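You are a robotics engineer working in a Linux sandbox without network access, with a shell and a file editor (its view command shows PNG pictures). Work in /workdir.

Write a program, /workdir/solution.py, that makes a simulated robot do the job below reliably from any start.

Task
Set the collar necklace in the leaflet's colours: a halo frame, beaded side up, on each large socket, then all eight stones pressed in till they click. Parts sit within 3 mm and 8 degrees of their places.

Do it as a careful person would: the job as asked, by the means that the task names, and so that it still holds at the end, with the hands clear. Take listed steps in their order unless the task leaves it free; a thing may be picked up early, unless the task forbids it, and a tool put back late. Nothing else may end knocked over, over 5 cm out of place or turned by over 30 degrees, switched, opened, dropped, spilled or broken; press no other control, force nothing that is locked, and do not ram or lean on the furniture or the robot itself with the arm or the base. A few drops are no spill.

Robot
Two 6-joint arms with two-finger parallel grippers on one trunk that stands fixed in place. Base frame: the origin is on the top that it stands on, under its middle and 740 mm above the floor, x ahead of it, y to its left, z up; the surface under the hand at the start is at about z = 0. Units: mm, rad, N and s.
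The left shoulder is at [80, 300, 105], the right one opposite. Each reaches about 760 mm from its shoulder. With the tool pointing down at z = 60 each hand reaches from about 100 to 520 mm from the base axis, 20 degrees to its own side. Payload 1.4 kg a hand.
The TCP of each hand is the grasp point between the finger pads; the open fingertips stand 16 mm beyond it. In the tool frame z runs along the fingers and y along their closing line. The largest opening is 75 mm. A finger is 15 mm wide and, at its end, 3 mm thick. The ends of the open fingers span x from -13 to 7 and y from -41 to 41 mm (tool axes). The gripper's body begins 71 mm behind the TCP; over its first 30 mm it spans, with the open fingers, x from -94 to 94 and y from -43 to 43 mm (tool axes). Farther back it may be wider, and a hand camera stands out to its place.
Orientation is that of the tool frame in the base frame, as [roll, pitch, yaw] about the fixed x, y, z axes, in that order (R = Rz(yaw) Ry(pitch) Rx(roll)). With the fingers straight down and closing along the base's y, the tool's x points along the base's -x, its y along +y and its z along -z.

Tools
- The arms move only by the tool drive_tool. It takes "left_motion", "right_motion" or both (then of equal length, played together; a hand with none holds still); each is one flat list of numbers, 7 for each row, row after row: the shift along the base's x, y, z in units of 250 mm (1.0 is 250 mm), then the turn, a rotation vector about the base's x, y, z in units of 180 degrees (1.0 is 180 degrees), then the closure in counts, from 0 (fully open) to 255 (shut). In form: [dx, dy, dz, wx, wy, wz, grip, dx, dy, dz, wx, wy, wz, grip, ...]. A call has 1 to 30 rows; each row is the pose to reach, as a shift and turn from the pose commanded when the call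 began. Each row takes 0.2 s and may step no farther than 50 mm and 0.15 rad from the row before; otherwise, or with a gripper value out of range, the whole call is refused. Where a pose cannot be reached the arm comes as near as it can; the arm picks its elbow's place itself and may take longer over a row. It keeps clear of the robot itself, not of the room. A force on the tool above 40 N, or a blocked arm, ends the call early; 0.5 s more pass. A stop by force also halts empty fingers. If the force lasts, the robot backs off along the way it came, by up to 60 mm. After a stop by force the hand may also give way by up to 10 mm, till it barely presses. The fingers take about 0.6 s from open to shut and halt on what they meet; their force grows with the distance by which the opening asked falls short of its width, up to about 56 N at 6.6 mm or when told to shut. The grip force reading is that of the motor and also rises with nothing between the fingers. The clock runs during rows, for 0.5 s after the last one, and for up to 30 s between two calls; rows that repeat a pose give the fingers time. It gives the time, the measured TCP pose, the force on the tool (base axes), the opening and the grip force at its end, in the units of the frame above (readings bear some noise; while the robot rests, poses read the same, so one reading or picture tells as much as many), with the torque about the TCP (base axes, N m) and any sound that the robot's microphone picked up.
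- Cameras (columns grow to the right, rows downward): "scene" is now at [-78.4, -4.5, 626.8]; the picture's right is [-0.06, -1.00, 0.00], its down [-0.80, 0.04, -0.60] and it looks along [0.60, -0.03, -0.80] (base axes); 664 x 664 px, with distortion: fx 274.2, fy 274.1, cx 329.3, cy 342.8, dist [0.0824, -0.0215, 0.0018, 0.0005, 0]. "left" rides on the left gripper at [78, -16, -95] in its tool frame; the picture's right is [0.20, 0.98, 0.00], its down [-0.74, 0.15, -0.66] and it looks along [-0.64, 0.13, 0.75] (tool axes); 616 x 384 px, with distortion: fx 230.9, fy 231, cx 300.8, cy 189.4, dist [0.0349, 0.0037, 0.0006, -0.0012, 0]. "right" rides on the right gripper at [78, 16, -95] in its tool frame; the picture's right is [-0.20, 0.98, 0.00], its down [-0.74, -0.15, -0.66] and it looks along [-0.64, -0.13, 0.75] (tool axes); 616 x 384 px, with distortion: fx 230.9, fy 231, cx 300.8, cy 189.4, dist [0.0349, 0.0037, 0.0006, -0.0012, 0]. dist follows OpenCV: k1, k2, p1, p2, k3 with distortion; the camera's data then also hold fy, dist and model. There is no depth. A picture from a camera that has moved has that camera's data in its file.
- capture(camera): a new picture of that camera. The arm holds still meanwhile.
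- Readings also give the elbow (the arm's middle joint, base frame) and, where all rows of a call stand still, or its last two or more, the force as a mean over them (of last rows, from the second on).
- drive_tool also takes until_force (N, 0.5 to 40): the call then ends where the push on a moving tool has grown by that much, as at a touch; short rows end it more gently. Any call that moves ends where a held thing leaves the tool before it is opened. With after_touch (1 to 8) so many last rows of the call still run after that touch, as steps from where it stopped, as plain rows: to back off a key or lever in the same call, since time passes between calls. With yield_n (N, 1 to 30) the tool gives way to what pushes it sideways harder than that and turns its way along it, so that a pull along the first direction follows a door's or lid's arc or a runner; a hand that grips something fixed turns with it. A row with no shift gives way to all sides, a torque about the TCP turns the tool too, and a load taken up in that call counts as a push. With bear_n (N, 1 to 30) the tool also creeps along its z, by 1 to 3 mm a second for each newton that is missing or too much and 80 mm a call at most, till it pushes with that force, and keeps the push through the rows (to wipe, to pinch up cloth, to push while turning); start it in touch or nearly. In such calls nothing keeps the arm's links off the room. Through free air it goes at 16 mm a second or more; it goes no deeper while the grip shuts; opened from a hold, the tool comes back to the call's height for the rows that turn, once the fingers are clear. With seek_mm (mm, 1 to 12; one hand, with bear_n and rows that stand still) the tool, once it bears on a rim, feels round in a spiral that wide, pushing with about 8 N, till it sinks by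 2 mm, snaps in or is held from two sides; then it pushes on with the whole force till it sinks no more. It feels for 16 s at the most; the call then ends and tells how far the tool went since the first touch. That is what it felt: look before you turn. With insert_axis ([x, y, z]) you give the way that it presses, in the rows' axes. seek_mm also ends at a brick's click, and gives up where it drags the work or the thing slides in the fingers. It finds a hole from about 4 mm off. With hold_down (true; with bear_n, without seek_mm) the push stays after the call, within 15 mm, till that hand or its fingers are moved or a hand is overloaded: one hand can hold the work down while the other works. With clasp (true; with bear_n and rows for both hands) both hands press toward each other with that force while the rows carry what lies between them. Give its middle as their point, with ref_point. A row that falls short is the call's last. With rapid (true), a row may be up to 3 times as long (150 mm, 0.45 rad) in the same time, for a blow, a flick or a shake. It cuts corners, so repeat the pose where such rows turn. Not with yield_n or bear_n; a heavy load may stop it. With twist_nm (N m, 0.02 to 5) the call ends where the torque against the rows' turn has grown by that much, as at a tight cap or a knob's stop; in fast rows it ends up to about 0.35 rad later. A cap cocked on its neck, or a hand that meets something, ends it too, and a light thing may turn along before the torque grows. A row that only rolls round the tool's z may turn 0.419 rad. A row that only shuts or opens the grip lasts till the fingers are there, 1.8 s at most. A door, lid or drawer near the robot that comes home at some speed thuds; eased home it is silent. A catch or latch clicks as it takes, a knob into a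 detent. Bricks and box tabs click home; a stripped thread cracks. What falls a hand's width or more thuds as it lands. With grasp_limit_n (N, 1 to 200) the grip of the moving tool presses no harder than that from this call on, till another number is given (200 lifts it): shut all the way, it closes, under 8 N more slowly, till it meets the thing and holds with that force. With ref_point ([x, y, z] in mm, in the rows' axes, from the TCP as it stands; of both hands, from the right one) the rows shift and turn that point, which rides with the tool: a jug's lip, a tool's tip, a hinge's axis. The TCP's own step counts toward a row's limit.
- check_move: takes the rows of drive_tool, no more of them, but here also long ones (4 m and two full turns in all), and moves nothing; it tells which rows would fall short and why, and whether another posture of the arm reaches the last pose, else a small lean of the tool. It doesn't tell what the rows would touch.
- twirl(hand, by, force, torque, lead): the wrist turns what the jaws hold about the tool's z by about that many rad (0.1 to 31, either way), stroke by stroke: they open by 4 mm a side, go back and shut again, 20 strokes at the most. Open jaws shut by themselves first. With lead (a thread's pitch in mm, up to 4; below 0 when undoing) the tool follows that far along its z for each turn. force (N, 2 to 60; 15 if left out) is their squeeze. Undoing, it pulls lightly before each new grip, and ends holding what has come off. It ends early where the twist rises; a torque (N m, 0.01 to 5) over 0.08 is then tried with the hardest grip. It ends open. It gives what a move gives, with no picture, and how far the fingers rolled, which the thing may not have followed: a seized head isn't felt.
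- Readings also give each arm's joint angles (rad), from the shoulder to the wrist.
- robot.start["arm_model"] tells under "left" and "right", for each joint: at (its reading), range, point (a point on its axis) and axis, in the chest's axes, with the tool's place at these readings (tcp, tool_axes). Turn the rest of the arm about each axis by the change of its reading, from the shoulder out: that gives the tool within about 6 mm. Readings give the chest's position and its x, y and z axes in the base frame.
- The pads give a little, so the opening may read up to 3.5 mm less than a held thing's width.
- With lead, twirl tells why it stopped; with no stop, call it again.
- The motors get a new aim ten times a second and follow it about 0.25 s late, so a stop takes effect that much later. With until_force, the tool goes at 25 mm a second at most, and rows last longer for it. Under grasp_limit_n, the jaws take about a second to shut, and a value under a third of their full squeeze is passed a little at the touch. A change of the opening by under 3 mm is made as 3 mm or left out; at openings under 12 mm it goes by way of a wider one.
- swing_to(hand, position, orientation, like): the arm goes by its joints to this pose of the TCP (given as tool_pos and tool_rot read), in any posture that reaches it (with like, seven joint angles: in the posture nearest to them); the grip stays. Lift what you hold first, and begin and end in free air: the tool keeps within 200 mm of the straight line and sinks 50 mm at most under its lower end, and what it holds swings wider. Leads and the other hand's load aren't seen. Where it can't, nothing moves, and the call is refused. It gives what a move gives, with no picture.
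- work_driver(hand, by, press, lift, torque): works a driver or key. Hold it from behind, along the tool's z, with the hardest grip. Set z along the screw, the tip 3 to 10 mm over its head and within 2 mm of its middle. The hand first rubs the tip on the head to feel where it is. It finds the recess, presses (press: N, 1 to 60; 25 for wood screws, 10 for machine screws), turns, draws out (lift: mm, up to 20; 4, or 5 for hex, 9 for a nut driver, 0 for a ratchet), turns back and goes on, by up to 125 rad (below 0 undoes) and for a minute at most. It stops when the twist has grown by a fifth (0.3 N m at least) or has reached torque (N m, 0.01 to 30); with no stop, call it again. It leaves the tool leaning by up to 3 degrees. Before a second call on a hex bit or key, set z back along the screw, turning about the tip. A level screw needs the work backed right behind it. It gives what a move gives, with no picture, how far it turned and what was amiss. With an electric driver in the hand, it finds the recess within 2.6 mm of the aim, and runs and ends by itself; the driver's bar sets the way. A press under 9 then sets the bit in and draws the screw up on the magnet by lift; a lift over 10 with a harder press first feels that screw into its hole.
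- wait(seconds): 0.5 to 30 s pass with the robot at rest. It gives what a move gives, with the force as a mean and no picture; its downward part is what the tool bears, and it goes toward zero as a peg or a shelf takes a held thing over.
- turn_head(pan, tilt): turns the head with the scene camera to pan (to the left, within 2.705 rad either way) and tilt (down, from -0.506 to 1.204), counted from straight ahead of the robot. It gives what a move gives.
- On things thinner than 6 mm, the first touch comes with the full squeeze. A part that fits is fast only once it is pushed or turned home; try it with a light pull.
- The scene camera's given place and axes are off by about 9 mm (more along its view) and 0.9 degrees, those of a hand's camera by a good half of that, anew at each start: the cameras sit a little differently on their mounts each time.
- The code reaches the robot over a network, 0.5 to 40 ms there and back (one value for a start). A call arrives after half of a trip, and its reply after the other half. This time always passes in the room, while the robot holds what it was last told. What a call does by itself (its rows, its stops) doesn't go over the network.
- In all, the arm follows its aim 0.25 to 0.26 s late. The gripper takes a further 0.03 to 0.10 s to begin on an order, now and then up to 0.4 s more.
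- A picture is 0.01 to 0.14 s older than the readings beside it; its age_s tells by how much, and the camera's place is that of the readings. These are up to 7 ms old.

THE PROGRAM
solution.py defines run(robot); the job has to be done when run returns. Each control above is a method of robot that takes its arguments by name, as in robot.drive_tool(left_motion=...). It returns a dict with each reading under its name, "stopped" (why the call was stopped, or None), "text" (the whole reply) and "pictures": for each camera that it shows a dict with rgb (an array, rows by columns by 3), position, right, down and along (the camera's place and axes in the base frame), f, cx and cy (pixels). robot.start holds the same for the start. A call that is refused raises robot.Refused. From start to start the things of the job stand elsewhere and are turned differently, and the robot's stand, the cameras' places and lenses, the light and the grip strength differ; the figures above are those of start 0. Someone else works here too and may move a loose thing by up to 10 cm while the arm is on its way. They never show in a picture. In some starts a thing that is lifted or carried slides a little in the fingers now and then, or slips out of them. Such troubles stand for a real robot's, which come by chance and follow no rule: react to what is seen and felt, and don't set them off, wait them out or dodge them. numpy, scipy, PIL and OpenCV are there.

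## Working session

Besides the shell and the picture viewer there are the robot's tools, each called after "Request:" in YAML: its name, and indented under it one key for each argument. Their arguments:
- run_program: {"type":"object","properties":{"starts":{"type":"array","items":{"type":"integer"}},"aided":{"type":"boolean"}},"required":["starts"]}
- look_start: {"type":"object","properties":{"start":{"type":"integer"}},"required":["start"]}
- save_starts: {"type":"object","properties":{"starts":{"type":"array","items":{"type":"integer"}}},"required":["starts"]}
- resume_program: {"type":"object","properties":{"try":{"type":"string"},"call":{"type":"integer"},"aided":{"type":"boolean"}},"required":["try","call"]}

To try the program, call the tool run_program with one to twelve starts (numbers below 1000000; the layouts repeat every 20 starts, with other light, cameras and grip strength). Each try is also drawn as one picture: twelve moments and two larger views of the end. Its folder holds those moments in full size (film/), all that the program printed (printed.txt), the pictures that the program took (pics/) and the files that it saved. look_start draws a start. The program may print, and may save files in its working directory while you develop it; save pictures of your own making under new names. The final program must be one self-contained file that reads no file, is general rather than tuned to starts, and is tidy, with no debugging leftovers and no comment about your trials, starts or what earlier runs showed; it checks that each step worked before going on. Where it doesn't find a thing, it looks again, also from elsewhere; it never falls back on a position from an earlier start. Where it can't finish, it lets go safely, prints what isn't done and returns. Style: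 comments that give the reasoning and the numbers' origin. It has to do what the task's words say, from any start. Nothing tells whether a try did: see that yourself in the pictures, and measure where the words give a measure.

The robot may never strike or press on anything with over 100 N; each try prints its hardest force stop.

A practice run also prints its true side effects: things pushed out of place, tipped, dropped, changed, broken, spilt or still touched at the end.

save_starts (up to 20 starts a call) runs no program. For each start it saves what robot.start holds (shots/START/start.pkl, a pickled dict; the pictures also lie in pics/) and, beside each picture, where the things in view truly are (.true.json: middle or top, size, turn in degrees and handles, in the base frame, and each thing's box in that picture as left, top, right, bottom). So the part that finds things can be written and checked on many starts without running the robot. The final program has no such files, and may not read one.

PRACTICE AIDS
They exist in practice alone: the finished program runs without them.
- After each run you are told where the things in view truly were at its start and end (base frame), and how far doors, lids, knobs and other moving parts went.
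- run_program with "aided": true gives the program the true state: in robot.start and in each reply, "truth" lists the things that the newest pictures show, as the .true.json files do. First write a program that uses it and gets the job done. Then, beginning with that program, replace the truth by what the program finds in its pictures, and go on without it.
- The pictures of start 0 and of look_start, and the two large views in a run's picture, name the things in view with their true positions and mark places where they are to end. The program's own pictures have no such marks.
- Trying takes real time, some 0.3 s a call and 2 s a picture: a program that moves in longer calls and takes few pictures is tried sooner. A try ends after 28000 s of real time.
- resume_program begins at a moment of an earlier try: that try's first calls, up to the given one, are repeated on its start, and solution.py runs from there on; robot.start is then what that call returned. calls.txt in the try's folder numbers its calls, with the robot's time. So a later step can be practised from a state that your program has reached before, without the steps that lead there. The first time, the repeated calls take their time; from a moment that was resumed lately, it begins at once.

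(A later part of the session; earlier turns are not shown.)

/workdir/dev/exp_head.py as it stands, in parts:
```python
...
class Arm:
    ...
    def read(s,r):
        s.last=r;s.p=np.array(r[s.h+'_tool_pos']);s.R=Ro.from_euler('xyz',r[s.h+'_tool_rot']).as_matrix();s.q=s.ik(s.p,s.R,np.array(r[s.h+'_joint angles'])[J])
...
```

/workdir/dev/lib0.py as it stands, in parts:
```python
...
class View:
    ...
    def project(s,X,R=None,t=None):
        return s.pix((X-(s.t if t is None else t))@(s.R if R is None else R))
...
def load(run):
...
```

```bash
cd /workdir; cat runs/006_start7/printed.txt | grep -v allow | cut -c1-260
```

```text
touch [ 430.2 -326.5   29.4] [ 0.21 -0.4  -0.21] F [ 0.   1.  -0.4] e [-0.37  0.39 -0.56  0.55  0.23 -0.58] tau [-0.36 -0.18 -0.13 -0.03  0.19 -0.05] None 4
cart5 [ 432.6 -327.2   28.5] [ 0.09 -1.03 -0.21] F [ 1.57 -0.07  0.95] e [-0.33  0.68  0.04  0.3   0.16 -0.53] tau [-0.04  0.44  0.64  0.32  0.01  0.02] None 5
cart10 [ 433.6 -326.6   25.9] [ 0.09 -1.38 -0.15] F [ 2.01 -0.17  1.36] e [-0.41  0.95  0.23  0.19  0.18 -0.56] tau [-0.01  0.63  0.87  0.42 -0.01  0.03] None 7
cart15 [ 434.1 -326.6   22.4] [ 0.09 -1.6  -0.09] F [0.23 0.05 1.43] e [-0.42  1.17  0.27  0.16  0.19 -0.51] tau [ 0.01  0.49  0.32 -0.04  0.01 -0.03] None 8
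cart20 [ 434.3 -326.6   18.1] [ 0.09 -1.72 -0.09] F [0.32 0.2  1.58] e [-0.42  1.3   0.23  0.18  0.2  -0.51] tau [-0.1   0.55  0.38 -0.02  0.03  0.01] None 10
cart30 [ 434.5 -326.8   15.3] [ 0.09 -1.78 -0.2 ] F [ 4.84 -0.13  7.51] e [-0.38  1.82  1.1  -1.16  0.2  -0.59] tau [-0.05  2.98  2.92  0.78 -0.   -0.03] None 12
cart40 [ 434.4 -327.    14.8] [ 0.09 -2.01 -0.2 ] F [ 5.5  -0.14 12.32] e [-0.34  2.77  1.85 -2.63  0.22 -0.55] tau [-0.1   4.72  4.11  0.74  0.    0.  ] None 14
touch [ 432.5 -326.7   30.5] [ 0.21 -0.8  -0.09] F [ 0.4 -0.7  0.7] e [-0.36  0.27 -0.29  0.81  0.26 -0.46] tau [ 0.25  0.26  0.26  0.06 -0.11  0.03] None 16
joint3 [ 430.7 -326.6   27.2] [ 0.2  -0.63 -0.2 ] F [ 0.57 -0.06  1.18] e [-0.35  1.09 -0.76  1.29  0.19 -0.56] tau [ 0.03  0.45  0.4   0.08  0.   -0.02] None 18
joint6 [ 428.7 -326.1   22.9] [ 0.21  0.23 -0.15] F [-2.12  0.17  0.92] e [-0.43  1.23 -0.49  1.02  0.08 -0.58] tau [ 0.03  0.16 -0.44 -0.54  0.   -0.05] None 19
joint10 [ 425.8 -326.1   15.7] [ 0.32  1.26 -0.09] F [-0.71  0.    1.36] e [-0.39  1.45 -0.52  1.14  0.06 -0.49] tau [ 0.03  0.41  0.05 -0.24  0.01 -0.01] None 20
joint15 [ 425.6 -326.2   15.1] [ 0.38  1.37 -0.1 ] F [ 0.85 -0.01  6.63] e [-0.36  2.6   0.21  0.8   0.01 -0.45] tau [ 0.01  2.41  1.57 -0.1  -0.02 -0.03] None 22
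joint20 [ 425.5 -325.9   14.6] [ 0.38  1.37 -0.1 ] F [ 1.04 -0.24 10.63] e [-0.4   3.85  0.83  0.6  -0.08 -0.49] tau [ 0.06  3.85  2.45 -0.21 -0.03  0.01] None 23
joint25 [ 425.5 -326.3   14.3] [ 0.38  1.72 -0.21] F [ 0.65  0.01 15.12] e [-0.34  4.75  2.01 -0.14 -0.19 -0.55] tau [ 0.01  5.47  3.27 -0.45  0.01 -0.03] None 24
touch [ 429.4 -326.7   22.3] [ 0.26  0.8  -0.09] F [0.2 0.6 0.2] e [-0.35 -0.62  0.86 -1.05  0.21 -0.45] tau [-0.22  0.07  0.08  0.02  0.08 -0.04] None 27
bear5 [ 430.  -326.4   15.2] [ 0.21  0.29 -0.09] F [3.2  0.02 4.68] e [-0.41 -0.65 -0.67  1.02  0.19 -0.5 ] tau [-0.08  1.84  1.81  0.47  0.02 -0.01] None 30
: [232.1, -311.0, 321.1]

bear10 [ 429.9 -326.3   14.8] [ 0.21  0.23 -0.09] F [ 6.3  -0.22 10.67] e [-0.42 -0.59 -0.84  1.19  0.19 -0.51] tau [-0.1   4.21  3.95  0.93  0.03  0.03] None 32
: [232.1, -311.0, 321.1]

bear20 [ 429.5 -326.1   13.9] [ 0.21 -0.63  0.04] F [ 4.74 -0.23 17.86] e [-0.44  0.28 -2.32  2.65  0.25 -0.4 ] tau [-0.09  6.52  4.89  0.23  0.    0.06] None 34
: [229.0, -311.1, 323.0]

bear30 [ 427.6 -326.3   11.7] [ 0.21 -0.92 -0.02] F [ 2.27  0.02 26.28] e [-0.38  0.83 -3.67  3.74  0.27 -0.4 ] tau [-0.05  9.17  5.81 -0.71 -0.06 -0.03] None 37
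: [227.1, -311.0, 324.0]

still [ 427.6 -326.3   11.7] [ 0.21 -0.92 -0.02] F [ 1.08 -0.18 28.33] e [-0.38  0.83 -3.67  3.74  0.27 -0.4 ] tau [ 0.05  9.76  5.85 -1.08 -0.07 -0.01] None 38
up [ 429.6 -325.9   14.6] [ 0.09 -1.2   0.03] F [-5.66  0.2  10.41] e [-0.5  -0.66 -9.27 11.12  0.17 -0.46] tau [ 0.06  3.14  0.37 -1.77 -0.05  0.  ] None 40
```

```bash
cd /workdir; python3 - <<'EOF'
import cv2,numpy as np
P='runs/005_start7/pics/'
def L(f): return cv2.imread(P+f)[::-1,::-1]
def g(im): return (255*(im/255.)**.6).astype('u1')
a=[cv2.resize(g(L(f)[40:260,x:x+260]),None,fx=3.4,fy=3.4,interpolation=cv2.INTER_CUBIC) for f,x in (('003_right.png',190),('010_right.png',190))]
b=[cv2.resize(g(L(f)[80:200,x:x+130]),None,fx=6.8,fy=6.8,interpolation=cv2.INTER_CUBIC) for f,x in (('275_left.png',245),('277_left.png',260))]
cv2.imwrite('/tmp/a.png',np.vstack([np.hstack(a),np.hstack(b)]))
EOF
```

```text
(no output)
```

View /tmp/a.png

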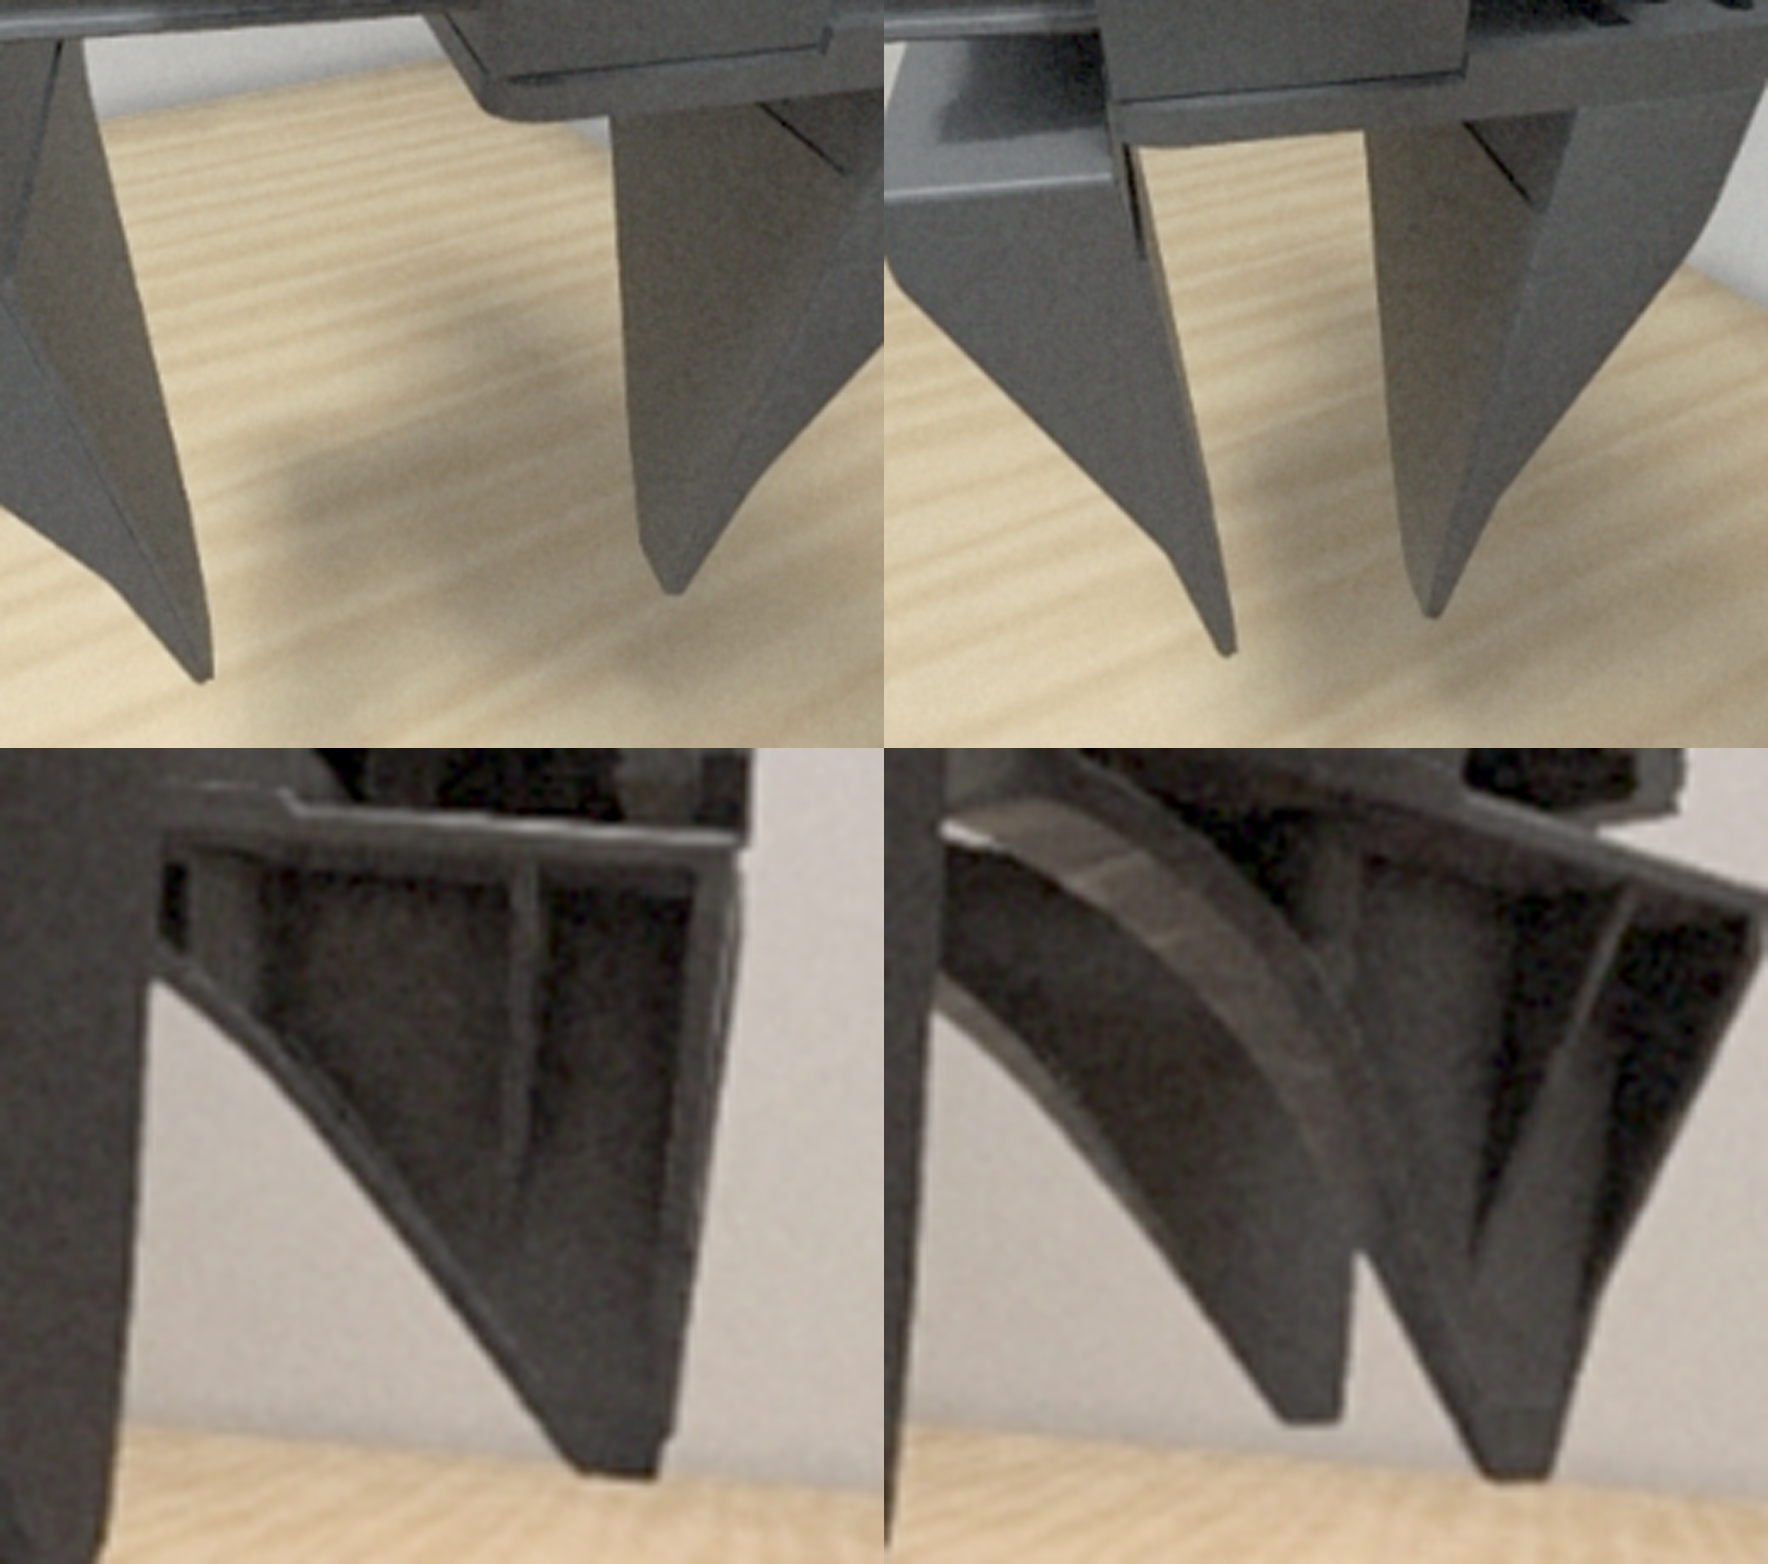

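```bash
cd /workdir; cat > dev/fing.py <<'EOF'
import sys;sys.path.insert(0,'/workdir/dev')
from lib0 import *
from scipy.ndimage import gaussian_filter1d
def toolview(P,read,h):
    v=View(P);Rm=Ro.from_euler('xyz',read[h+'_tool_rot']).as_matrix();v.t=Rm.T@(v.t-read[h+'_tool_pos']);v.R=Rm.T@v.R;v.w=read[h+'_grip_width'];v.h=h;return v
sets=[]
for run in ('005_start7','005_start27','005_start47'):
    st,V=load(run)
    for h in ('right','left'):
        W=[v for v in V if v.h==h][:3]
        for v in W:
            Rm=Ro.from_euler('xyz',v.read[h+'_tool_rot']).as_matrix();v.t=Rm.T@(v.t-v.read[h+'_tool_pos']);v.R=Rm.T@v.R;v.w=v.read[h+'_grip_width']
        print(h,W[0].t,W[0].R[:,0],W[0].R[:,2].round(4))
        sets.append(W)
v=sets[0][0]
picks={'A0':[(200,684),(683,592)],'A1':[(108,580),(755,483)],'A2':[(0,508),(884,345)],'C0':[(212,678),(668,594)],'B0':[(211,645),(641,543)],'B1':[(187,510),(628,420)],'B2':[(100,120),(611,130)]}
X=[]
for k,pp in picks.items():
    uv=np.array([[615-(190+(a+.5)/3.4-.5),383-(40+(b+.5)/3.4-.5)] for a,b in pp])
    s=least_squares(lambda x:(v.project(np.array([[x[0],g*(37.5+x[1])+x[3],x[2]] for g in(1,-1)]))-uv).ravel(),[0,0,0,0]) if 0 else least_squares(lambda x:(v.project(np.array([[x[0],g*(37.5+(x[1] if k[0]=='A' else 0))+(0 if k[0]=='A' else x[1]),x[2]] for g in(1,-1)]))-uv).ravel(),[0,0,0])
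    print(k,s.x,s.fun)
EOF
python3 dev/fing.py
```

```text
right [ 78.08  15.46 -94.29] [-0.2   0.98 -0.  ] [-0.64 -0.13  0.75]
left [ 78.28 -16.55 -94.76] [ 0.2   0.98 -0.  ] [-0.64  0.13  0.75]
right [ 78.31  15.35 -94.22] [-0.2   0.98 -0.  ] [-0.64 -0.13  0.75]
left [ 78.23 -16.9  -94.79] [ 0.2   0.98 -0.  ] [-0.64  0.13  0.75]
right [ 78.79  15.67 -93.91] [-0.2   0.98  0.  ] [-0.64 -0.13  0.76]
left [ 78.83 -16.17 -94.77] [0.2  0.98 0.  ] [-0.64  0.13  0.76]
A0 [21.81 -4.14 -4.36] [ 0.16  0.91 -0.17 -0.98]
A1 [ 18.35   2.03 -22.65] [-0.12 -0.74  0.13  0.82]
A2 [ 26.15   3.64 -46.11] [ 0.69  5.06 -0.86 -5.85]
C0 [10.73 -2.6  12.67] [ 0.09  0.49 -0.09 -0.53]
B0 [ 1.6  -2.17 13.63] [ 0.69  4.04 -0.73 -4.35]
B1 [-13.32  -2.17  -2.43] [ 0.51  3.52 -0.56 -3.79]
B2 [-42.12  -0.78 -44.88] [-0.57 -7.62  0.82  8.29]
```

```bash
cd /workdir; ls; ls dev runs; cat dev/lib0.py; cat dev/exp_head.py
```

```text
dev
pics
runs
shots
solution.py
start0
dev:
err1.py
err2.py
exp_head.py
fing.py
kin0.py
kp.py
lib0.py
model1.py
model2.py
mont.py

runs:
002_start1
003_start0
004_start13
004_start5
004_start8
005_start27
005_start47
005_start7
006_start7
import pickle,numpy as np,cv2
from scipy.spatial.transform import Rotation as Ro
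from scipy.optimize import least_squares
from scipy.ndimage import map_coordinates
np.set_printoptions(precision=2,suppress=True,linewidth=170)
class View:
    def __init__(s,P):
        s.rgb=P['rgb'];s.f=np.array([P['f'],P['fy']]);s.c=np.array([P['cx'],P['cy']]);s.d=np.array(P['dist'])
        U,_,Vt=np.linalg.svd(np.c_[P['right'],P['down'],P['along']]);s.R=U@Vt;s.t=np.array(P['position'],float)
        s.R0=s.R.copy();s.t0=s.t.copy()
    def pix(s,C):
        x=C[...,0]/C[...,2];y=C[...,1]/C[...,2];r=x*x+y*y;k1,k2,p1,p2,k3=s.d
        g=1+r*(k1+r*(k2+r*k3))
        return np.stack([x*g+2*p1*x*y+p2*(r+2*x*x),y*g+p1*(r+2*y*y)+2*p2*x*y],-1)*s.f+s.c
    def project(s,X,R=None,t=None):
        return s.pix((X-(s.t if t is None else t))@(s.R if R is None else R))
    def rays(s,uv):
        K=np.array([[s.f[0],0,s.c[0]],[0,s.f[1],s.c[1]],[0,0,1]])
        n=cv2.undistortPoints(np.array(uv,float).reshape(-1,1,2),K,s.d).reshape(-1,2)
        return np.c_[n,np.ones(len(n))]@s.R.T
    def onplane(s,uv,z):
        d=s.rays(uv);return s.t+d*((z-s.t[2])/d[:,2])[:,None]
    def top(s,c,hx,hy,z,res):
        xs=c[0]+np.arange(hx,-hx,-res);ys=c[1]+np.arange(hy,-hy,-res)
        X=np.stack(np.broadcast_arrays(xs[:,None],ys[None],z),-1)
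        C=(X-s.t)@s.R;uv=s.pix(C).astype('f4');uv[(C[...,2]<1)|(np.hypot(C[...,0],C[...,1])>1.7*C[...,2])]=-10
        return cv2.remap(s.rgb,uv[...,0],uv[...,1],cv2.INTER_CUBIC)
def load(run):
    st,L=pickle.load(open(f'/workdir/runs/{run}/log.pkl','rb'));out=[];last=st
    for tag,r in L:
        if tag=='go': last=r
        if tag=='cap':
            for h,P in r['pictures'].items():
                v=View(P);v.h=h;v.read=last;out.append(v)
    return st,out
import numpy as np, pickle, time, os
from scipy.spatial.transform import Rotation as Ro
np.set_printoptions(precision=2,suppress=True,linewidth=170)
LOG=[];J=[0,1,3,4,5,6]
def rot(w): return Ro.from_rotvec(w).as_matrix()
def vec(R): return Ro.from_matrix(R).as_rotvec()
def Rdown(yaw=0,pitch=0,roll=0):
    return rot([0,0,yaw])@rot([0,pitch,0])@rot([roll,0,0])@np.diag([-1.,1,-1])
class Arm:
    def __init__(s,robot,h):
        s.r=robot;s.h=h;s.m=robot.start['arm_model'][h];s.g=0
        s.q=np.array(s.m['at'])[J];s.read(robot.start);s.qc=s.q.copy();s.lim=np.array(s.m['range'])[J]
    def fk(s,q):
        m=s.m;R=np.eye(3);t=np.zeros(3);A=[];Q=[]
        for j,qq in zip(J,q):
            a=np.array(m['axis'][j]);a=a/np.linalg.norm(a);p=np.array(m['point'][j])+[0,0,105]
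            A.append(R@a);Q.append(R@p+t);Rj=rot(a*(qq-m['at'][j]));t=t+R@(p-Rj@p);R=R@Rj
        p=R@(np.array(m['tcp'])+[0,0,105])+t;A=np.array(A)
        return p,Ro.from_matrix(R@np.array(m['tool_axes']).T).as_matrix(),np.r_[np.cross(A,p-np.array(Q)).T,A.T]
    def ik(s,p,R,q):
        q=q.copy()
        for _ in range(40):
            p0,R0,Jm=s.fk(q);d=np.linalg.solve(Jm,np.r_[p-p0,vec(R@R0.T)]);q+=d*min(1,.3/np.abs(d).max())
            if np.abs(d).max()<1e-7: break
        return q
    def read(s,r):
        s.last=r;s.p=np.array(r[s.h+'_tool_pos']);s.R=Ro.from_euler('xyz',r[s.h+'_tool_rot']).as_matrix();s.q=s.ik(s.p,s.R,np.array(r[s.h+'_joint angles'])[J])
    def rows(s,Q,g=None,tag='go',**kw):
        s.g=s.g if g is None else g;p0,R0,_=s.fk(s.qc);rows=[]
        for q in Q:
            assert (q>s.lim[:,0]+.02).all() and (q<s.lim[:,1]-.02).all(),q
            p,R,_=s.fk(q);rows+=list((p-p0)/250)+list(vec(R@R0.T)/np.pi)+[s.g]
        r=s.r.drive_tool(**{s.h+'_motion':[float(x) for x in rows]},**kw);s.qc=np.array(Q[-1]);s.read(r)
        r['cmd']=(s.h,s.qc.copy(),s.q.copy(),tag);LOG.append(('go',r));return r
    def go(s,p,R,g=None,step=30,hold=1,**kw):
        p0,R0,_=s.fk(s.qc);d=np.array(p)-p0;w=vec(R@R0.T)
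        n=int(max(1,np.ceil(np.linalg.norm(d)/step),np.ceil(np.linalg.norm(w)/.13)));Q=[];q=s.qc
        for i in list(range(1,n+1))+[n]*hold:
            q=s.ik(p0+d*i/n,rot(w*i/n)@R0,q);Q.append(q)
        return s.rows(Q,g,**kw)
    def cap(s):
        r=s.r.capture(camera=s.h);LOG.append(('cap',r));return r
def show(r): print({k:v for k,v in r.items() if not any(w in k for w in('text','pictures','truth','chest','head','elbow','cmd','allow','joint','left_')) })
```

```bash
cd /workdir; cat dev/model2.py; cat dev/fing.py; cat dev/mont.py; cat solution.py | tail -60
```

```text
import sys;sys.path.insert(0,'/workdir/dev')
from lib0 import *
from scipy.ndimage import gaussian_filter1d
from scipy.sparse import lil_matrix
PAR=dict(ox=30.3,rin=59.3,rout=67,R1=83,a1=27.3,l1=16.5,R2=118.2,a2=19.2,l2=10.7,w=7.2,zp=10,zh=15,zm=15,zf=18,rh=6.5,rm=5,rf=6,hx=145,hy=250,zr=12,bx=0,by=0,ih=3.2,im=2.5)
def arc(c,r,a0,a1,z,step=3,sg=1):
    n=max(3,int(abs(a1-a0)*np.pi/180*{True:r}[True]//step)) if step>0 else -step
    a=np.radians(np.linspace(a0,a1,n));N=np.c_[-np.cos(a),np.sin(a),0*a]
    return np.r_[c,z]+r*N,N*sg
def pol(r,a): return np.array([-r*np.cos(np.radians(a)),r*np.sin(np.radians(a))])
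def model(p):
    E=[];O=np.array([p['ox'],0]);z=p['zp']
    def add(PN,k): E.append((PN[0],PN[1],np.full(len(PN[0]),k)))
    add(arc(O,p['rin'],-148,148,z,-100,-1),0)
    for s in (1,-1):
        add(arc(O,p['rout'],s*74,s*148,z,-28),0)
        add(arc(O+pol(p['R1'],s*2*p['a1']),p['l1'],s*-5,s*165,z,-22),0)
        add(arc(O+pol(p['R1'],s*p['a1']),p['l1'],s*20,s*85,z,-8),0)
        add(arc(O+pol(p['R1'],0),p['l1'],s*37,s*58,z,-3),0)
    for k in (-1,0,1):
        a=k*p['a2'];add(arc(O+pol(p['R2'],a),p['l2'],a-120,a+120,z,-20),0)
        for s in (1,-1):
            n=pol(1,a+90*s);r=np.linspace(101,107,3)
            add((np.array([np.r_[O+pol(x,a)+n*p['w'],z] for x in r]),np.tile(np.r_[n,0],(3,1))),0)
    for c in [(20,135),(20,191),(-36,191),(20,-135),(20,-191)]: add(arc(c,p['rf'],0,330,p['zf'],-12),1)
    for c in [(-36,135),(-92,135),(-36,-135),(-36,-191),(-92,-135)]:
        add(arc(c,p['rh'],0,330,p['zh'],-12),2);add(arc(c,p['ih'],0,315,p['zh'],-8,-1),2)
    for c in [(-92,191),(-92,-191),(76,-135)]:
        add(arc(c,p['rm'],0,330,p['zm'],-12),2);add(arc(c,p['im'],0,315,p['zm'],-8,-1),2)
    for s in (1,-1):
        u=np.linspace(-1,1,40)*.97
        add((np.c_[0*u+s*p['hx']+p['bx'],u*250,0*u+p['zr']],np.tile([-s,0,0],(40,1))),3)
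        add((np.c_[u*145,0*u+s*p['hy']+p['by'],0*u+p['zr']],np.tile([0,-s,0],(40,1))),3)
    return [np.concatenate(x) for x in zip(*E)]
def measure(v,P,N,K,reach):
    C=(P-v.t)@v.R;ok=(C[:,2]>20)&(np.hypot(C[:,0],C[:,1])<1.7*C[:,2])
    ok&=(K!=3)|(((v.t-P)*N).sum(1)>0)
    uv=v.project(P);T=np.cross(N,[0,0,1]);t=v.project(P+.1*T)-uv;n=np.c_[t[:,1],-t[:,0]];n/=np.linalg.norm(n,axis=1)[:,None]
    n*=np.sign((n*(v.project(P+.1*N)-uv)).sum(1))[:,None]
    ok&=(uv>4).all(1)&(uv<[611,379]).all(1)
    s=np.arange(-reach-2,reach+2.01,.25);S=uv[:,None]+s[None,:,None]*n[:,None]
    S=np.nan_to_num(S).astype('f4');I=cv2.remap(v.rgb.astype('f4'),S[...,0],S[...,1],cv2.INTER_CUBIC)
    g=np.where((K==1)[:,None],I[...,2],I[...,0]);d=-gaussian_filter1d(g,2,axis=1,order=1)*4
    j=d[:,8:-8].argmax(1)+8;i=np.arange(len(j));a,b,c=d[i,j-1],d[i,j],d[i,j+1]
    off=s[j]+.25*.5*(a-c)/np.minimum(a-2*b+c,-1e-6);ok&=(j>8)&(j<len(s)-9)&(b>12)
    dark=I[i,j+8];ok&=(K==1)|(K==2)|(dark[:,2]>dark[:,0]*1.1)
    return ok,uv+off[:,None]*n,n
def track(v,P,N,K,reaches=(6,4,2,1.5)):
    for r in reaches:
        ok,uv,n=measure(v,P,N,K,r)
        if ok.sum()<40: return None
        R,t=v.R,v.t
        f=lambda x:((v.project(P[ok],Ro.from_rotvec(x[3:]).as_matrix()@R,t+x[:3])-uv[ok])*n[ok]).sum(1)
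        s=least_squares(f,np.zeros(6),loss='cauchy',f_scale=r/5)
        v.R=Ro.from_rotvec(s.x[3:]).as_matrix()@R;v.t=t+s.x[:3]
    return ok,uv,n,s.fun
if __name__=='__main__':
    G=pickle.load(open('/tmp/G.pkl','rb'));keys=[k for k in PAR if k not in('zf',)]
    for it in range(3):
        P,N,K=model(PAR);M=[track(v,P+v.B,N,K,(3,2,1.5)) for v in G]
        print([round(np.median(np.abs(m[3])),2) for m in M][:15])
        def f(x):
            p=dict(PAR);p.update(zip(keys,x[:len(keys)]));P=model(p)[0];o=[]
            for i,(v,(ok,uv,n,_)) in enumerate(zip(G,M)):
                y=x[len(keys)+6*i:][:6]
                o.append(((v.project(P[ok]+v.B,Ro.from_rotvec(y[3:]).as_matrix()@v.R,v.t+y[:3])-uv[ok])*n[ok]).sum(1))
            return np.concatenate(o)
        x=np.r_[[PAR[k] for k in keys],np.zeros(6*len(G))]
        for _ in range(3):
            r=f(x);J=np.array([(f(x+1e-5*e)-r)/1e-5 for e in np.eye(len(x))]).T;w=1/(1+(r/.25)**2)
            x=x-np.linalg.solve(J.T@(J*w[:,None])+1e-3*np.eye(len(x)),J.T@(w*r))
        PAR.update(zip(keys,x[:len(keys)]))
        for i,v in enumerate(G):
            y=x[len(keys)+6*i:][:6];v.R=Ro.from_rotvec(y[3:]).as_matrix()@v.R;v.t=v.t+y[:3]
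        print({k:round(float(a),2) for k,a in PAR.items()},np.median(np.abs(f(x))))
    pickle.dump((PAR,G),open('/tmp/G2.pkl','wb'))
import sys;sys.path.insert(0,'/workdir/dev')
from lib0 import *
from scipy.ndimage import gaussian_filter1d
def toolview(P,read,h):
    v=View(P);Rm=Ro.from_euler('xyz',read[h+'_tool_rot']).as_matrix();v.t=Rm.T@(v.t-read[h+'_tool_pos']);v.R=Rm.T@v.R;v.w=read[h+'_grip_width'];v.h=h;return v
sets=[]
for run in ('005_start7','005_start27','005_start47'):
    st,V=load(run)
    for h in ('right','left'):
        W=[v for v in V if v.h==h][:3]
        for v in W:
            Rm=Ro.from_euler('xyz',v.read[h+'_tool_rot']).as_matrix();v.t=Rm.T@(v.t-v.read[h+'_tool_pos']);v.R=Rm.T@v.R;v.w=v.read[h+'_grip_width']
        print(h,W[0].t,W[0].R[:,0],W[0].R[:,2].round(4))
        sets.append(W)
v=sets[0][0]
picks={'A0':[(200,684),(683,592)],'A1':[(108,580),(755,483)],'A2':[(0,508),(884,345)],'C0':[(212,678),(668,594)],'B0':[(211,645),(641,543)],'B1':[(187,510),(628,420)],'B2':[(100,120),(611,130)]}
X=[]
for k,pp in picks.items():
    uv=np.array([[615-(190+(a+.5)/3.4-.5),383-(40+(b+.5)/3.4-.5)] for a,b in pp])
    s=least_squares(lambda x:(v.project(np.array([[x[0],g*(37.5+x[1])+x[3],x[2]] for g in(1,-1)]))-uv).ravel(),[0,0,0,0]) if 0 else least_squares(lambda x:(v.project(np.array([[x[0],g*(37.5+(x[1] if k[0]=='A' else 0))+(0 if k[0]=='A' else x[1]),x[2]] for g in(1,-1)]))-uv).ravel(),[0,0,0])
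    print(k,s.x,s.fun)
import sys,cv2,numpy as np
# usage: mont.py out cols scale files...
out,cols,sc=sys.argv[1],int(sys.argv[2]),float(sys.argv[3])
ims=[]
for f in sys.argv[4:]:
    im=cv2.imread(f)
    if 'left' in f or 'right' in f: im=im[::-1,::-1]
    im=cv2.resize(im,None,fx=sc,fy=sc,interpolation=cv2.INTER_CUBIC if sc>1 else cv2.INTER_AREA)
    cv2.putText(im,f.split('/')[-1],(5,15),0,.5,(0,255,255),1)
    ims.append(im)
H=max(i.shape[0] for i in ims);W=max(i.shape[1] for i in ims)
ims=[cv2.copyMakeBorder(i,0,H-i.shape[0],0,W-i.shape[1],0) for i in ims]
while len(ims)%cols: ims.append(np.zeros_like(ims[0]))
cv2.imwrite(out,np.vstack([np.hstack(ims[i:i+cols]) for i in range(0,len(ims),cols)]))
def rot(w): return Ro.from_rotvec(w).as_matrix()
def vec(R): return Ro.from_matrix(R).as_rotvec()
def Rdown(yaw=0,pitch=0,roll=0):
    return rot([0,0,yaw])@rot([0,pitch,0])@rot([roll,0,0])@np.diag([-1.,1,-1])
class Arm:
    def __init__(s,robot,h):
        s.r=robot;s.h=h;s.m=robot.start['arm_model'][h];s.g=0
        s.q=np.array(s.m['at'])[J];s.read(robot.start);s.qc=s.q.copy();s.lim=np.array(s.m['range'])[J]
    def fk(s,q):
        m=s.m;R=np.eye(3);t=np.zeros(3);A=[];Q=[]
        for j,qq in zip(J,q):
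            a=np.array(m['axis'][j]);a=a/np.linalg.norm(a);p=np.array(m['point'][j])+[0,0,105]
            A.append(R@a);Q.append(R@p+t);Rj=rot(a*(qq-m['at'][j]));t=t+R@(p-Rj@p);R=R@Rj
        p=R@(np.array(m['tcp'])+[0,0,105])+t;A=np.array(A)
        return p,Ro.from_matrix(R@np.array(m['tool_axes']).T).as_matrix(),np.r_[np.cross(A,p-np.array(Q)).T,A.T]
    def ik(s,p,R,q):
        q=q.copy()
        for _ in range(40):
            p0,R0,Jm=s.fk(q);d=np.linalg.solve(Jm,np.r_[p-p0,vec(R@R0.T)]);q+=d*min(1,.3/np.abs(d).max())
            if np.abs(d).max()<1e-7: break
        return q
    def read(s,r):
        s.last=r;s.p=np.array(r[s.h+'_tool_pos']);s.R=Ro.from_euler('xyz',r[s.h+'_tool_rot']).as_matrix();s.q=s.ik(s.p,s.R,np.array(r[s.h+'_joint angles'])[J])
    def rows(s,Q,g=None,tag='go',**kw):
        s.g=s.g if g is None else g;p0,R0,_=s.fk(s.qc);rows=[]
        for q in Q:
            assert (q>s.lim[:,0]+.02).all() and (q<s.lim[:,1]-.02).all(),q
            p,R,_=s.fk(q);rows+=list((p-p0)/250)+list(vec(R@R0.T)/np.pi)+[s.g]
        r=s.r.drive_tool(**{s.h+'_motion':[float(x) for x in rows]},**kw);s.qc=np.array(Q[-1]);s.read(r)
        r['cmd']=(s.h,s.qc.copy(),s.q.copy(),tag);LOG.append(('go',r));return r
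    def go(s,p,R,g=None,step=30,hold=1,**kw):
        p0,R0,_=s.fk(s.qc);d=np.array(p)-p0;w=vec(R@R0.T)
        n=int(max(1,np.ceil(np.linalg.norm(d)/step),np.ceil(np.linalg.norm(w)/.13)));Q=[];q=s.qc
        for i in list(range(1,n+1))+[n]*hold:
            q=s.ik(p0+d*i/n,rot(w*i/n)@R0,q);Q.append(q)
        return s.rows(Q,g,**kw)
    def cap(s):
        r=s.r.capture(camera=s.h);LOG.append(('cap',r));return r
def show(r): print({k:v for k,v in r.items() if not any(w in k for w in('text','pictures','truth','chest','head','elbow','cmd','allow','joint','left_')) })
def run(robot):
    A=Arm(robot,'right')
    def sh(tag,r):
        q=A.q;Jm=A.fk(q)[2];Jm[:3]/=1000;F=r.get('right_mean force',r['right_contact_force'])
        print(tag,A.p,np.degrees(vec(A.R@Rdown().T)),'F',np.array(F),'e',np.degrees(A.qc-q),'tau',-Jm.T@np.r_[F,r['right_wrist_torque']],r['stopped'],round(r['time_s']))
    def touch():
        A.go([430,-330,35],Rdown(),g=255,hold=3);p0=A.fk(A.qc)[0]
        r=A.go([430,-330,0],Rdown(),step=3,hold=0,until_force=3)
        A.qc=A.ik(np.array([430,-330,A.p[2]]),Rdown(),A.q);sh('touch',{**r,'stopped':None})
    touch();z=A.p[2]
    for d in (5,10,15,20,30,40): sh(f'cart{d}',A.go([430,-330,z-d],Rdown(),hold=4,step=5))
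    A.cap();touch()
    q0=A.qc.copy();Jm=A.fk(q0)[2]
    for f in (3,6,10,15,20,25):
        sh(f'joint{f}',A.rows([q0+Jm[2]*-f/1000/np.array([80,80,80,40,10,10])]*4))
    A.cap();touch()
    for f in (5,10,20,30):
        r=A.rows([A.qc]*10,bear_n=f);sh(f'bear{f}',r);print(r['text'].split('right_elbow')[1][:400].split('chest')[0]);A.cap()
    sh('still',A.rows([A.qc]*4))
    sh('up',A.go([430,-330,60],Rdown(),hold=4))
    pickle.dump((robot.start,LOG),open('log.pkl','wb'))
```

View /workdir/start0/pics/000_scene.png

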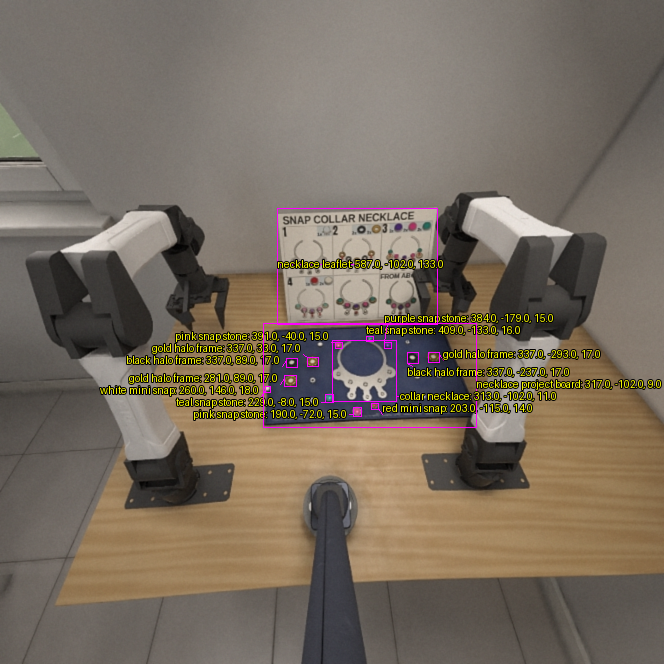

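```bash
cd /workdir; head -c 2500 /tmp/truths.txt; ls runs/003_start0 runs/003_start0/pics | head -80; cat shots/0/pics/000_scene.true.json | head -c 1800
```

```text
== start 0 15
   black halo frame   [337.0, -237.0, 17.0] -90.0 0 [15.0, 18.0] 
   black halo frame   [337.0, 89.0, 17.0] -90.0 0 [15.0, 18.0] 
   collar necklace    [313.0, -102.0, 11.0] -90.0 0 [8.0, 14.0] 
   gold halo frame    [281.0, 89.0, 17.0] -90.0 0 [15.0, 18.0] 
   gold halo frame    [337.0, -293.0, 17.0] -90.0 0 [15.0, 18.0] 
   gold halo frame    [337.0, 33.0, 17.0] -90.0 0 [15.0, 18.0] 
   necklace leaflet   [587.0, -102.0, 133.0] -90.0 0 [0.0, 265.0] 
   necklace project b [317.0, -102.0, 9.0] -90.0 0 [0.0, 18.0] 
   pink snap stone    [190.0, -72.0, 15.0] 140.0 0 [8.0, 21.0] 
   pink snap stone    [391.0, -40.0, 15.0] 39.0 0 [8.0, 21.0] 
   purple snap stone  [384.0, -179.0, 15.0] 153.0 0 [8.0, 21.0] 
   red mini snap      [203.0, -115.0, 14.0] 99.0 0 [8.0, 20.0] 
   teal snap stone    [229.0, -8.0, 15.0] 28.0 0 [8.0, 21.0] 
   teal snap stone    [409.0, -133.0, 16.0] -156.0 31 [3.0, 28.0] 
   white mini snap    [260.0, 146.0, 18.0] 140.0 0 [12.0, 24.0] 
== start 1 16
   black halo frame   [387.0, -187.0, 17.0] -90.0 0 [15.0, 18.0] 
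   black halo frame   [387.0, 139.0, 17.0] -90.0 0 [15.0, 18.0] 
   collar necklace    [363.0, -52.0, 11.0] -90.0 0 [8.0, 14.0] 
   gold halo frame    [331.0, 139.0, 17.0] -90.0 0 [15.0, 18.0] 
   gold halo frame    [387.0, -243.0, 17.0] -90.0 0 [15.0, 18.0] 
   gold halo frame    [387.0, 83.0, 17.0] -90.0 0 [15.0, 18.0] 
   necklace leaflet   [637.0, -52.0, 133.0] -90.0 0 [0.0, 265.0] 
   necklace project b [367.0, -52.0, 9.0] -90.0 0 [0.0, 18.0] 
   pink snap stone    [311.0, -39.0, 16.0] -102.0 37 [3.0, 29.0] 
   pink snap stone    [490.0, 120.0, 15.0] -14.0 0 [8.0, 21.0] 
   purple snap stone  [389.0, -128.0, 15.0] 19.0 0 [8.0, 21.0] 
   red mini snap      [261.0, -176.0, 14.0] 161.0 0 [8.0, 20.0] 
   teal snap stone    [265.0, -58.0, 15.0] 146.0 0 [8.0, 21.0] 
   teal snap stone    [341.0, -258.0, 15.0] -102.0 0 [8.0, 21.0] 
   white mini snap    [246.0, -94.0, 14.0] -162.0 0 [8.0, 20.0] 
   white mini snap    [478.0, -145.0, 14.0] -103.0 0 [8.0, 20.0] 
== start 2 16
   black halo frame   [287.0, -137.0, 17.0] -90.0 0 [15.0, 18.0] 
   black halo frame   [287.0, 189.0, 17.0] -90.0 0 [15.0, 18.0] 
   collar necklace    [263.0, -2.0, 11.0] -90.0 0 [8.0, 14.0] 
   gold halo frame    [231.0, 189.0, 17.0] -90.0 0 [15.0, 18.0] 
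   gold halo frame    [287.0, -193.0, 17.0] -90.0 0 [15.0, 18.0] 
   gold halo frame    [287.0, 133.0, 17.0] -90.0 0 [15.0, 18.0] 
   necklace leaflet   [537.0, -2.0, 133.0] -90.0 0 [0.0, 26runs/003_start0:
calls.txt
film
film.png
log.pkl
pics
printed.txt
solution.py

runs/003_start0/pics:
000_left.json
000_left.png
000_right.json
000_right.png
000_scene.json
000_scene.png
002_right.json
002_right.png
004_right.json
004_right.png
006_right.json
006_right.png
009_right.json
009_right.png
011_right.json
011_right.png
013_right.json
013_right.png
016_right.json
016_right.png
018_right.json
018_right.png
020_right.json
020_right.png
022_right.json
022_right.png
025_right.json
025_right.png
027_right.json
027_right.png
029_right.json
029_right.png
032_right.json
032_right.png
034_right.json
034_right.png
035_scene.json
035_scene.png
{"time_s": 0.0, "things": [{"name": "gold halo frame", "centre": [337.0, 33.0, 17.0], "size": [30.0, 30.0, 3.0], "yaw": -90.0, "tilt": 0, "foot_top_z": [15.0, 18.0], "box": [307, 357, 318, 366]}, {"name": "black halo frame", "centre": [337.0, 89.0, 17.0], "size": [30.0, 30.0, 3.0], "yaw": -90.0, "tilt": 0, "foot_top_z": [15.0, 18.0], "box": [286, 358, 297, 367]}, {"name": "gold halo frame", "centre": [337.0, -293.0, 17.0], "size": [30.0, 30.0, 3.0], "yaw": -90.0, "tilt": 0, "foot_top_z": [15.0, 18.0], "box": [428, 352, 439, 362]}, {"name": "black halo frame", "centre": [337.0, -237.0, 17.0], "size": [30.0, 30.0, 3.0], "yaw": -90.0, "tilt": 0, "foot_top_z": [15.0, 18.0], "box": [407, 352, 418, 363]}, {"name": "gold halo frame", "centre": [281.0, 89.0, 17.0], "size": [30.0, 30.0, 3.0], "yaw": -90.0, "tilt": 0, "foot_top_z": [15.0, 18.0], "box": [284, 375, 296, 386]}, {"name": "teal snap stone", "centre": [409.0, -133.0, 16.0], "size": [20.0, 20.0, 13.0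], "yaw": -156.0, "tilt": 31, "foot_top_z": [3.0, 28.0], "box": [366, 336, 373, 341]}, {"name": "pink snap stone", "centre": [391.0, -40.0, 15.0], "size": [20.0, 20.0, 13.0], "yaw": 39.0, "tilt": 0, "foot_top_z": [8.0, 21.0], "box": [335, 342, 342, 348]}, {"name": "purple snap stone", "centre": [384.0, -179.0, 15.0], "size": [20.0, 20.0, 13.0], "yaw": 153.0, "tilt": 0, "foot_top_z": [8.0, 21.0], "box": [384, 342, 391, 348]}, {"name": "pink snap stone", "centre": [190.0, -72.0, 15.0], "size": [20.0, 20.0, 13.0], "yaw": 140.0, "tilt": 0, "foot_top_z": [8.0, 21.0], "box": [353, 407, 361, 416]}, {"name": "teal snap stone", "centre": [229.0, -8.0, 15.0], "size": [20.0, 20.0, 13.0], "yaw": 28.0, "tilt": 0, "foot_top_z": [8.0, 21.0], "box": [325, 394, 333, 402]}, {"name": "white mini snap", "centre": [260.0, 146.0, 18.0], "size": [
```

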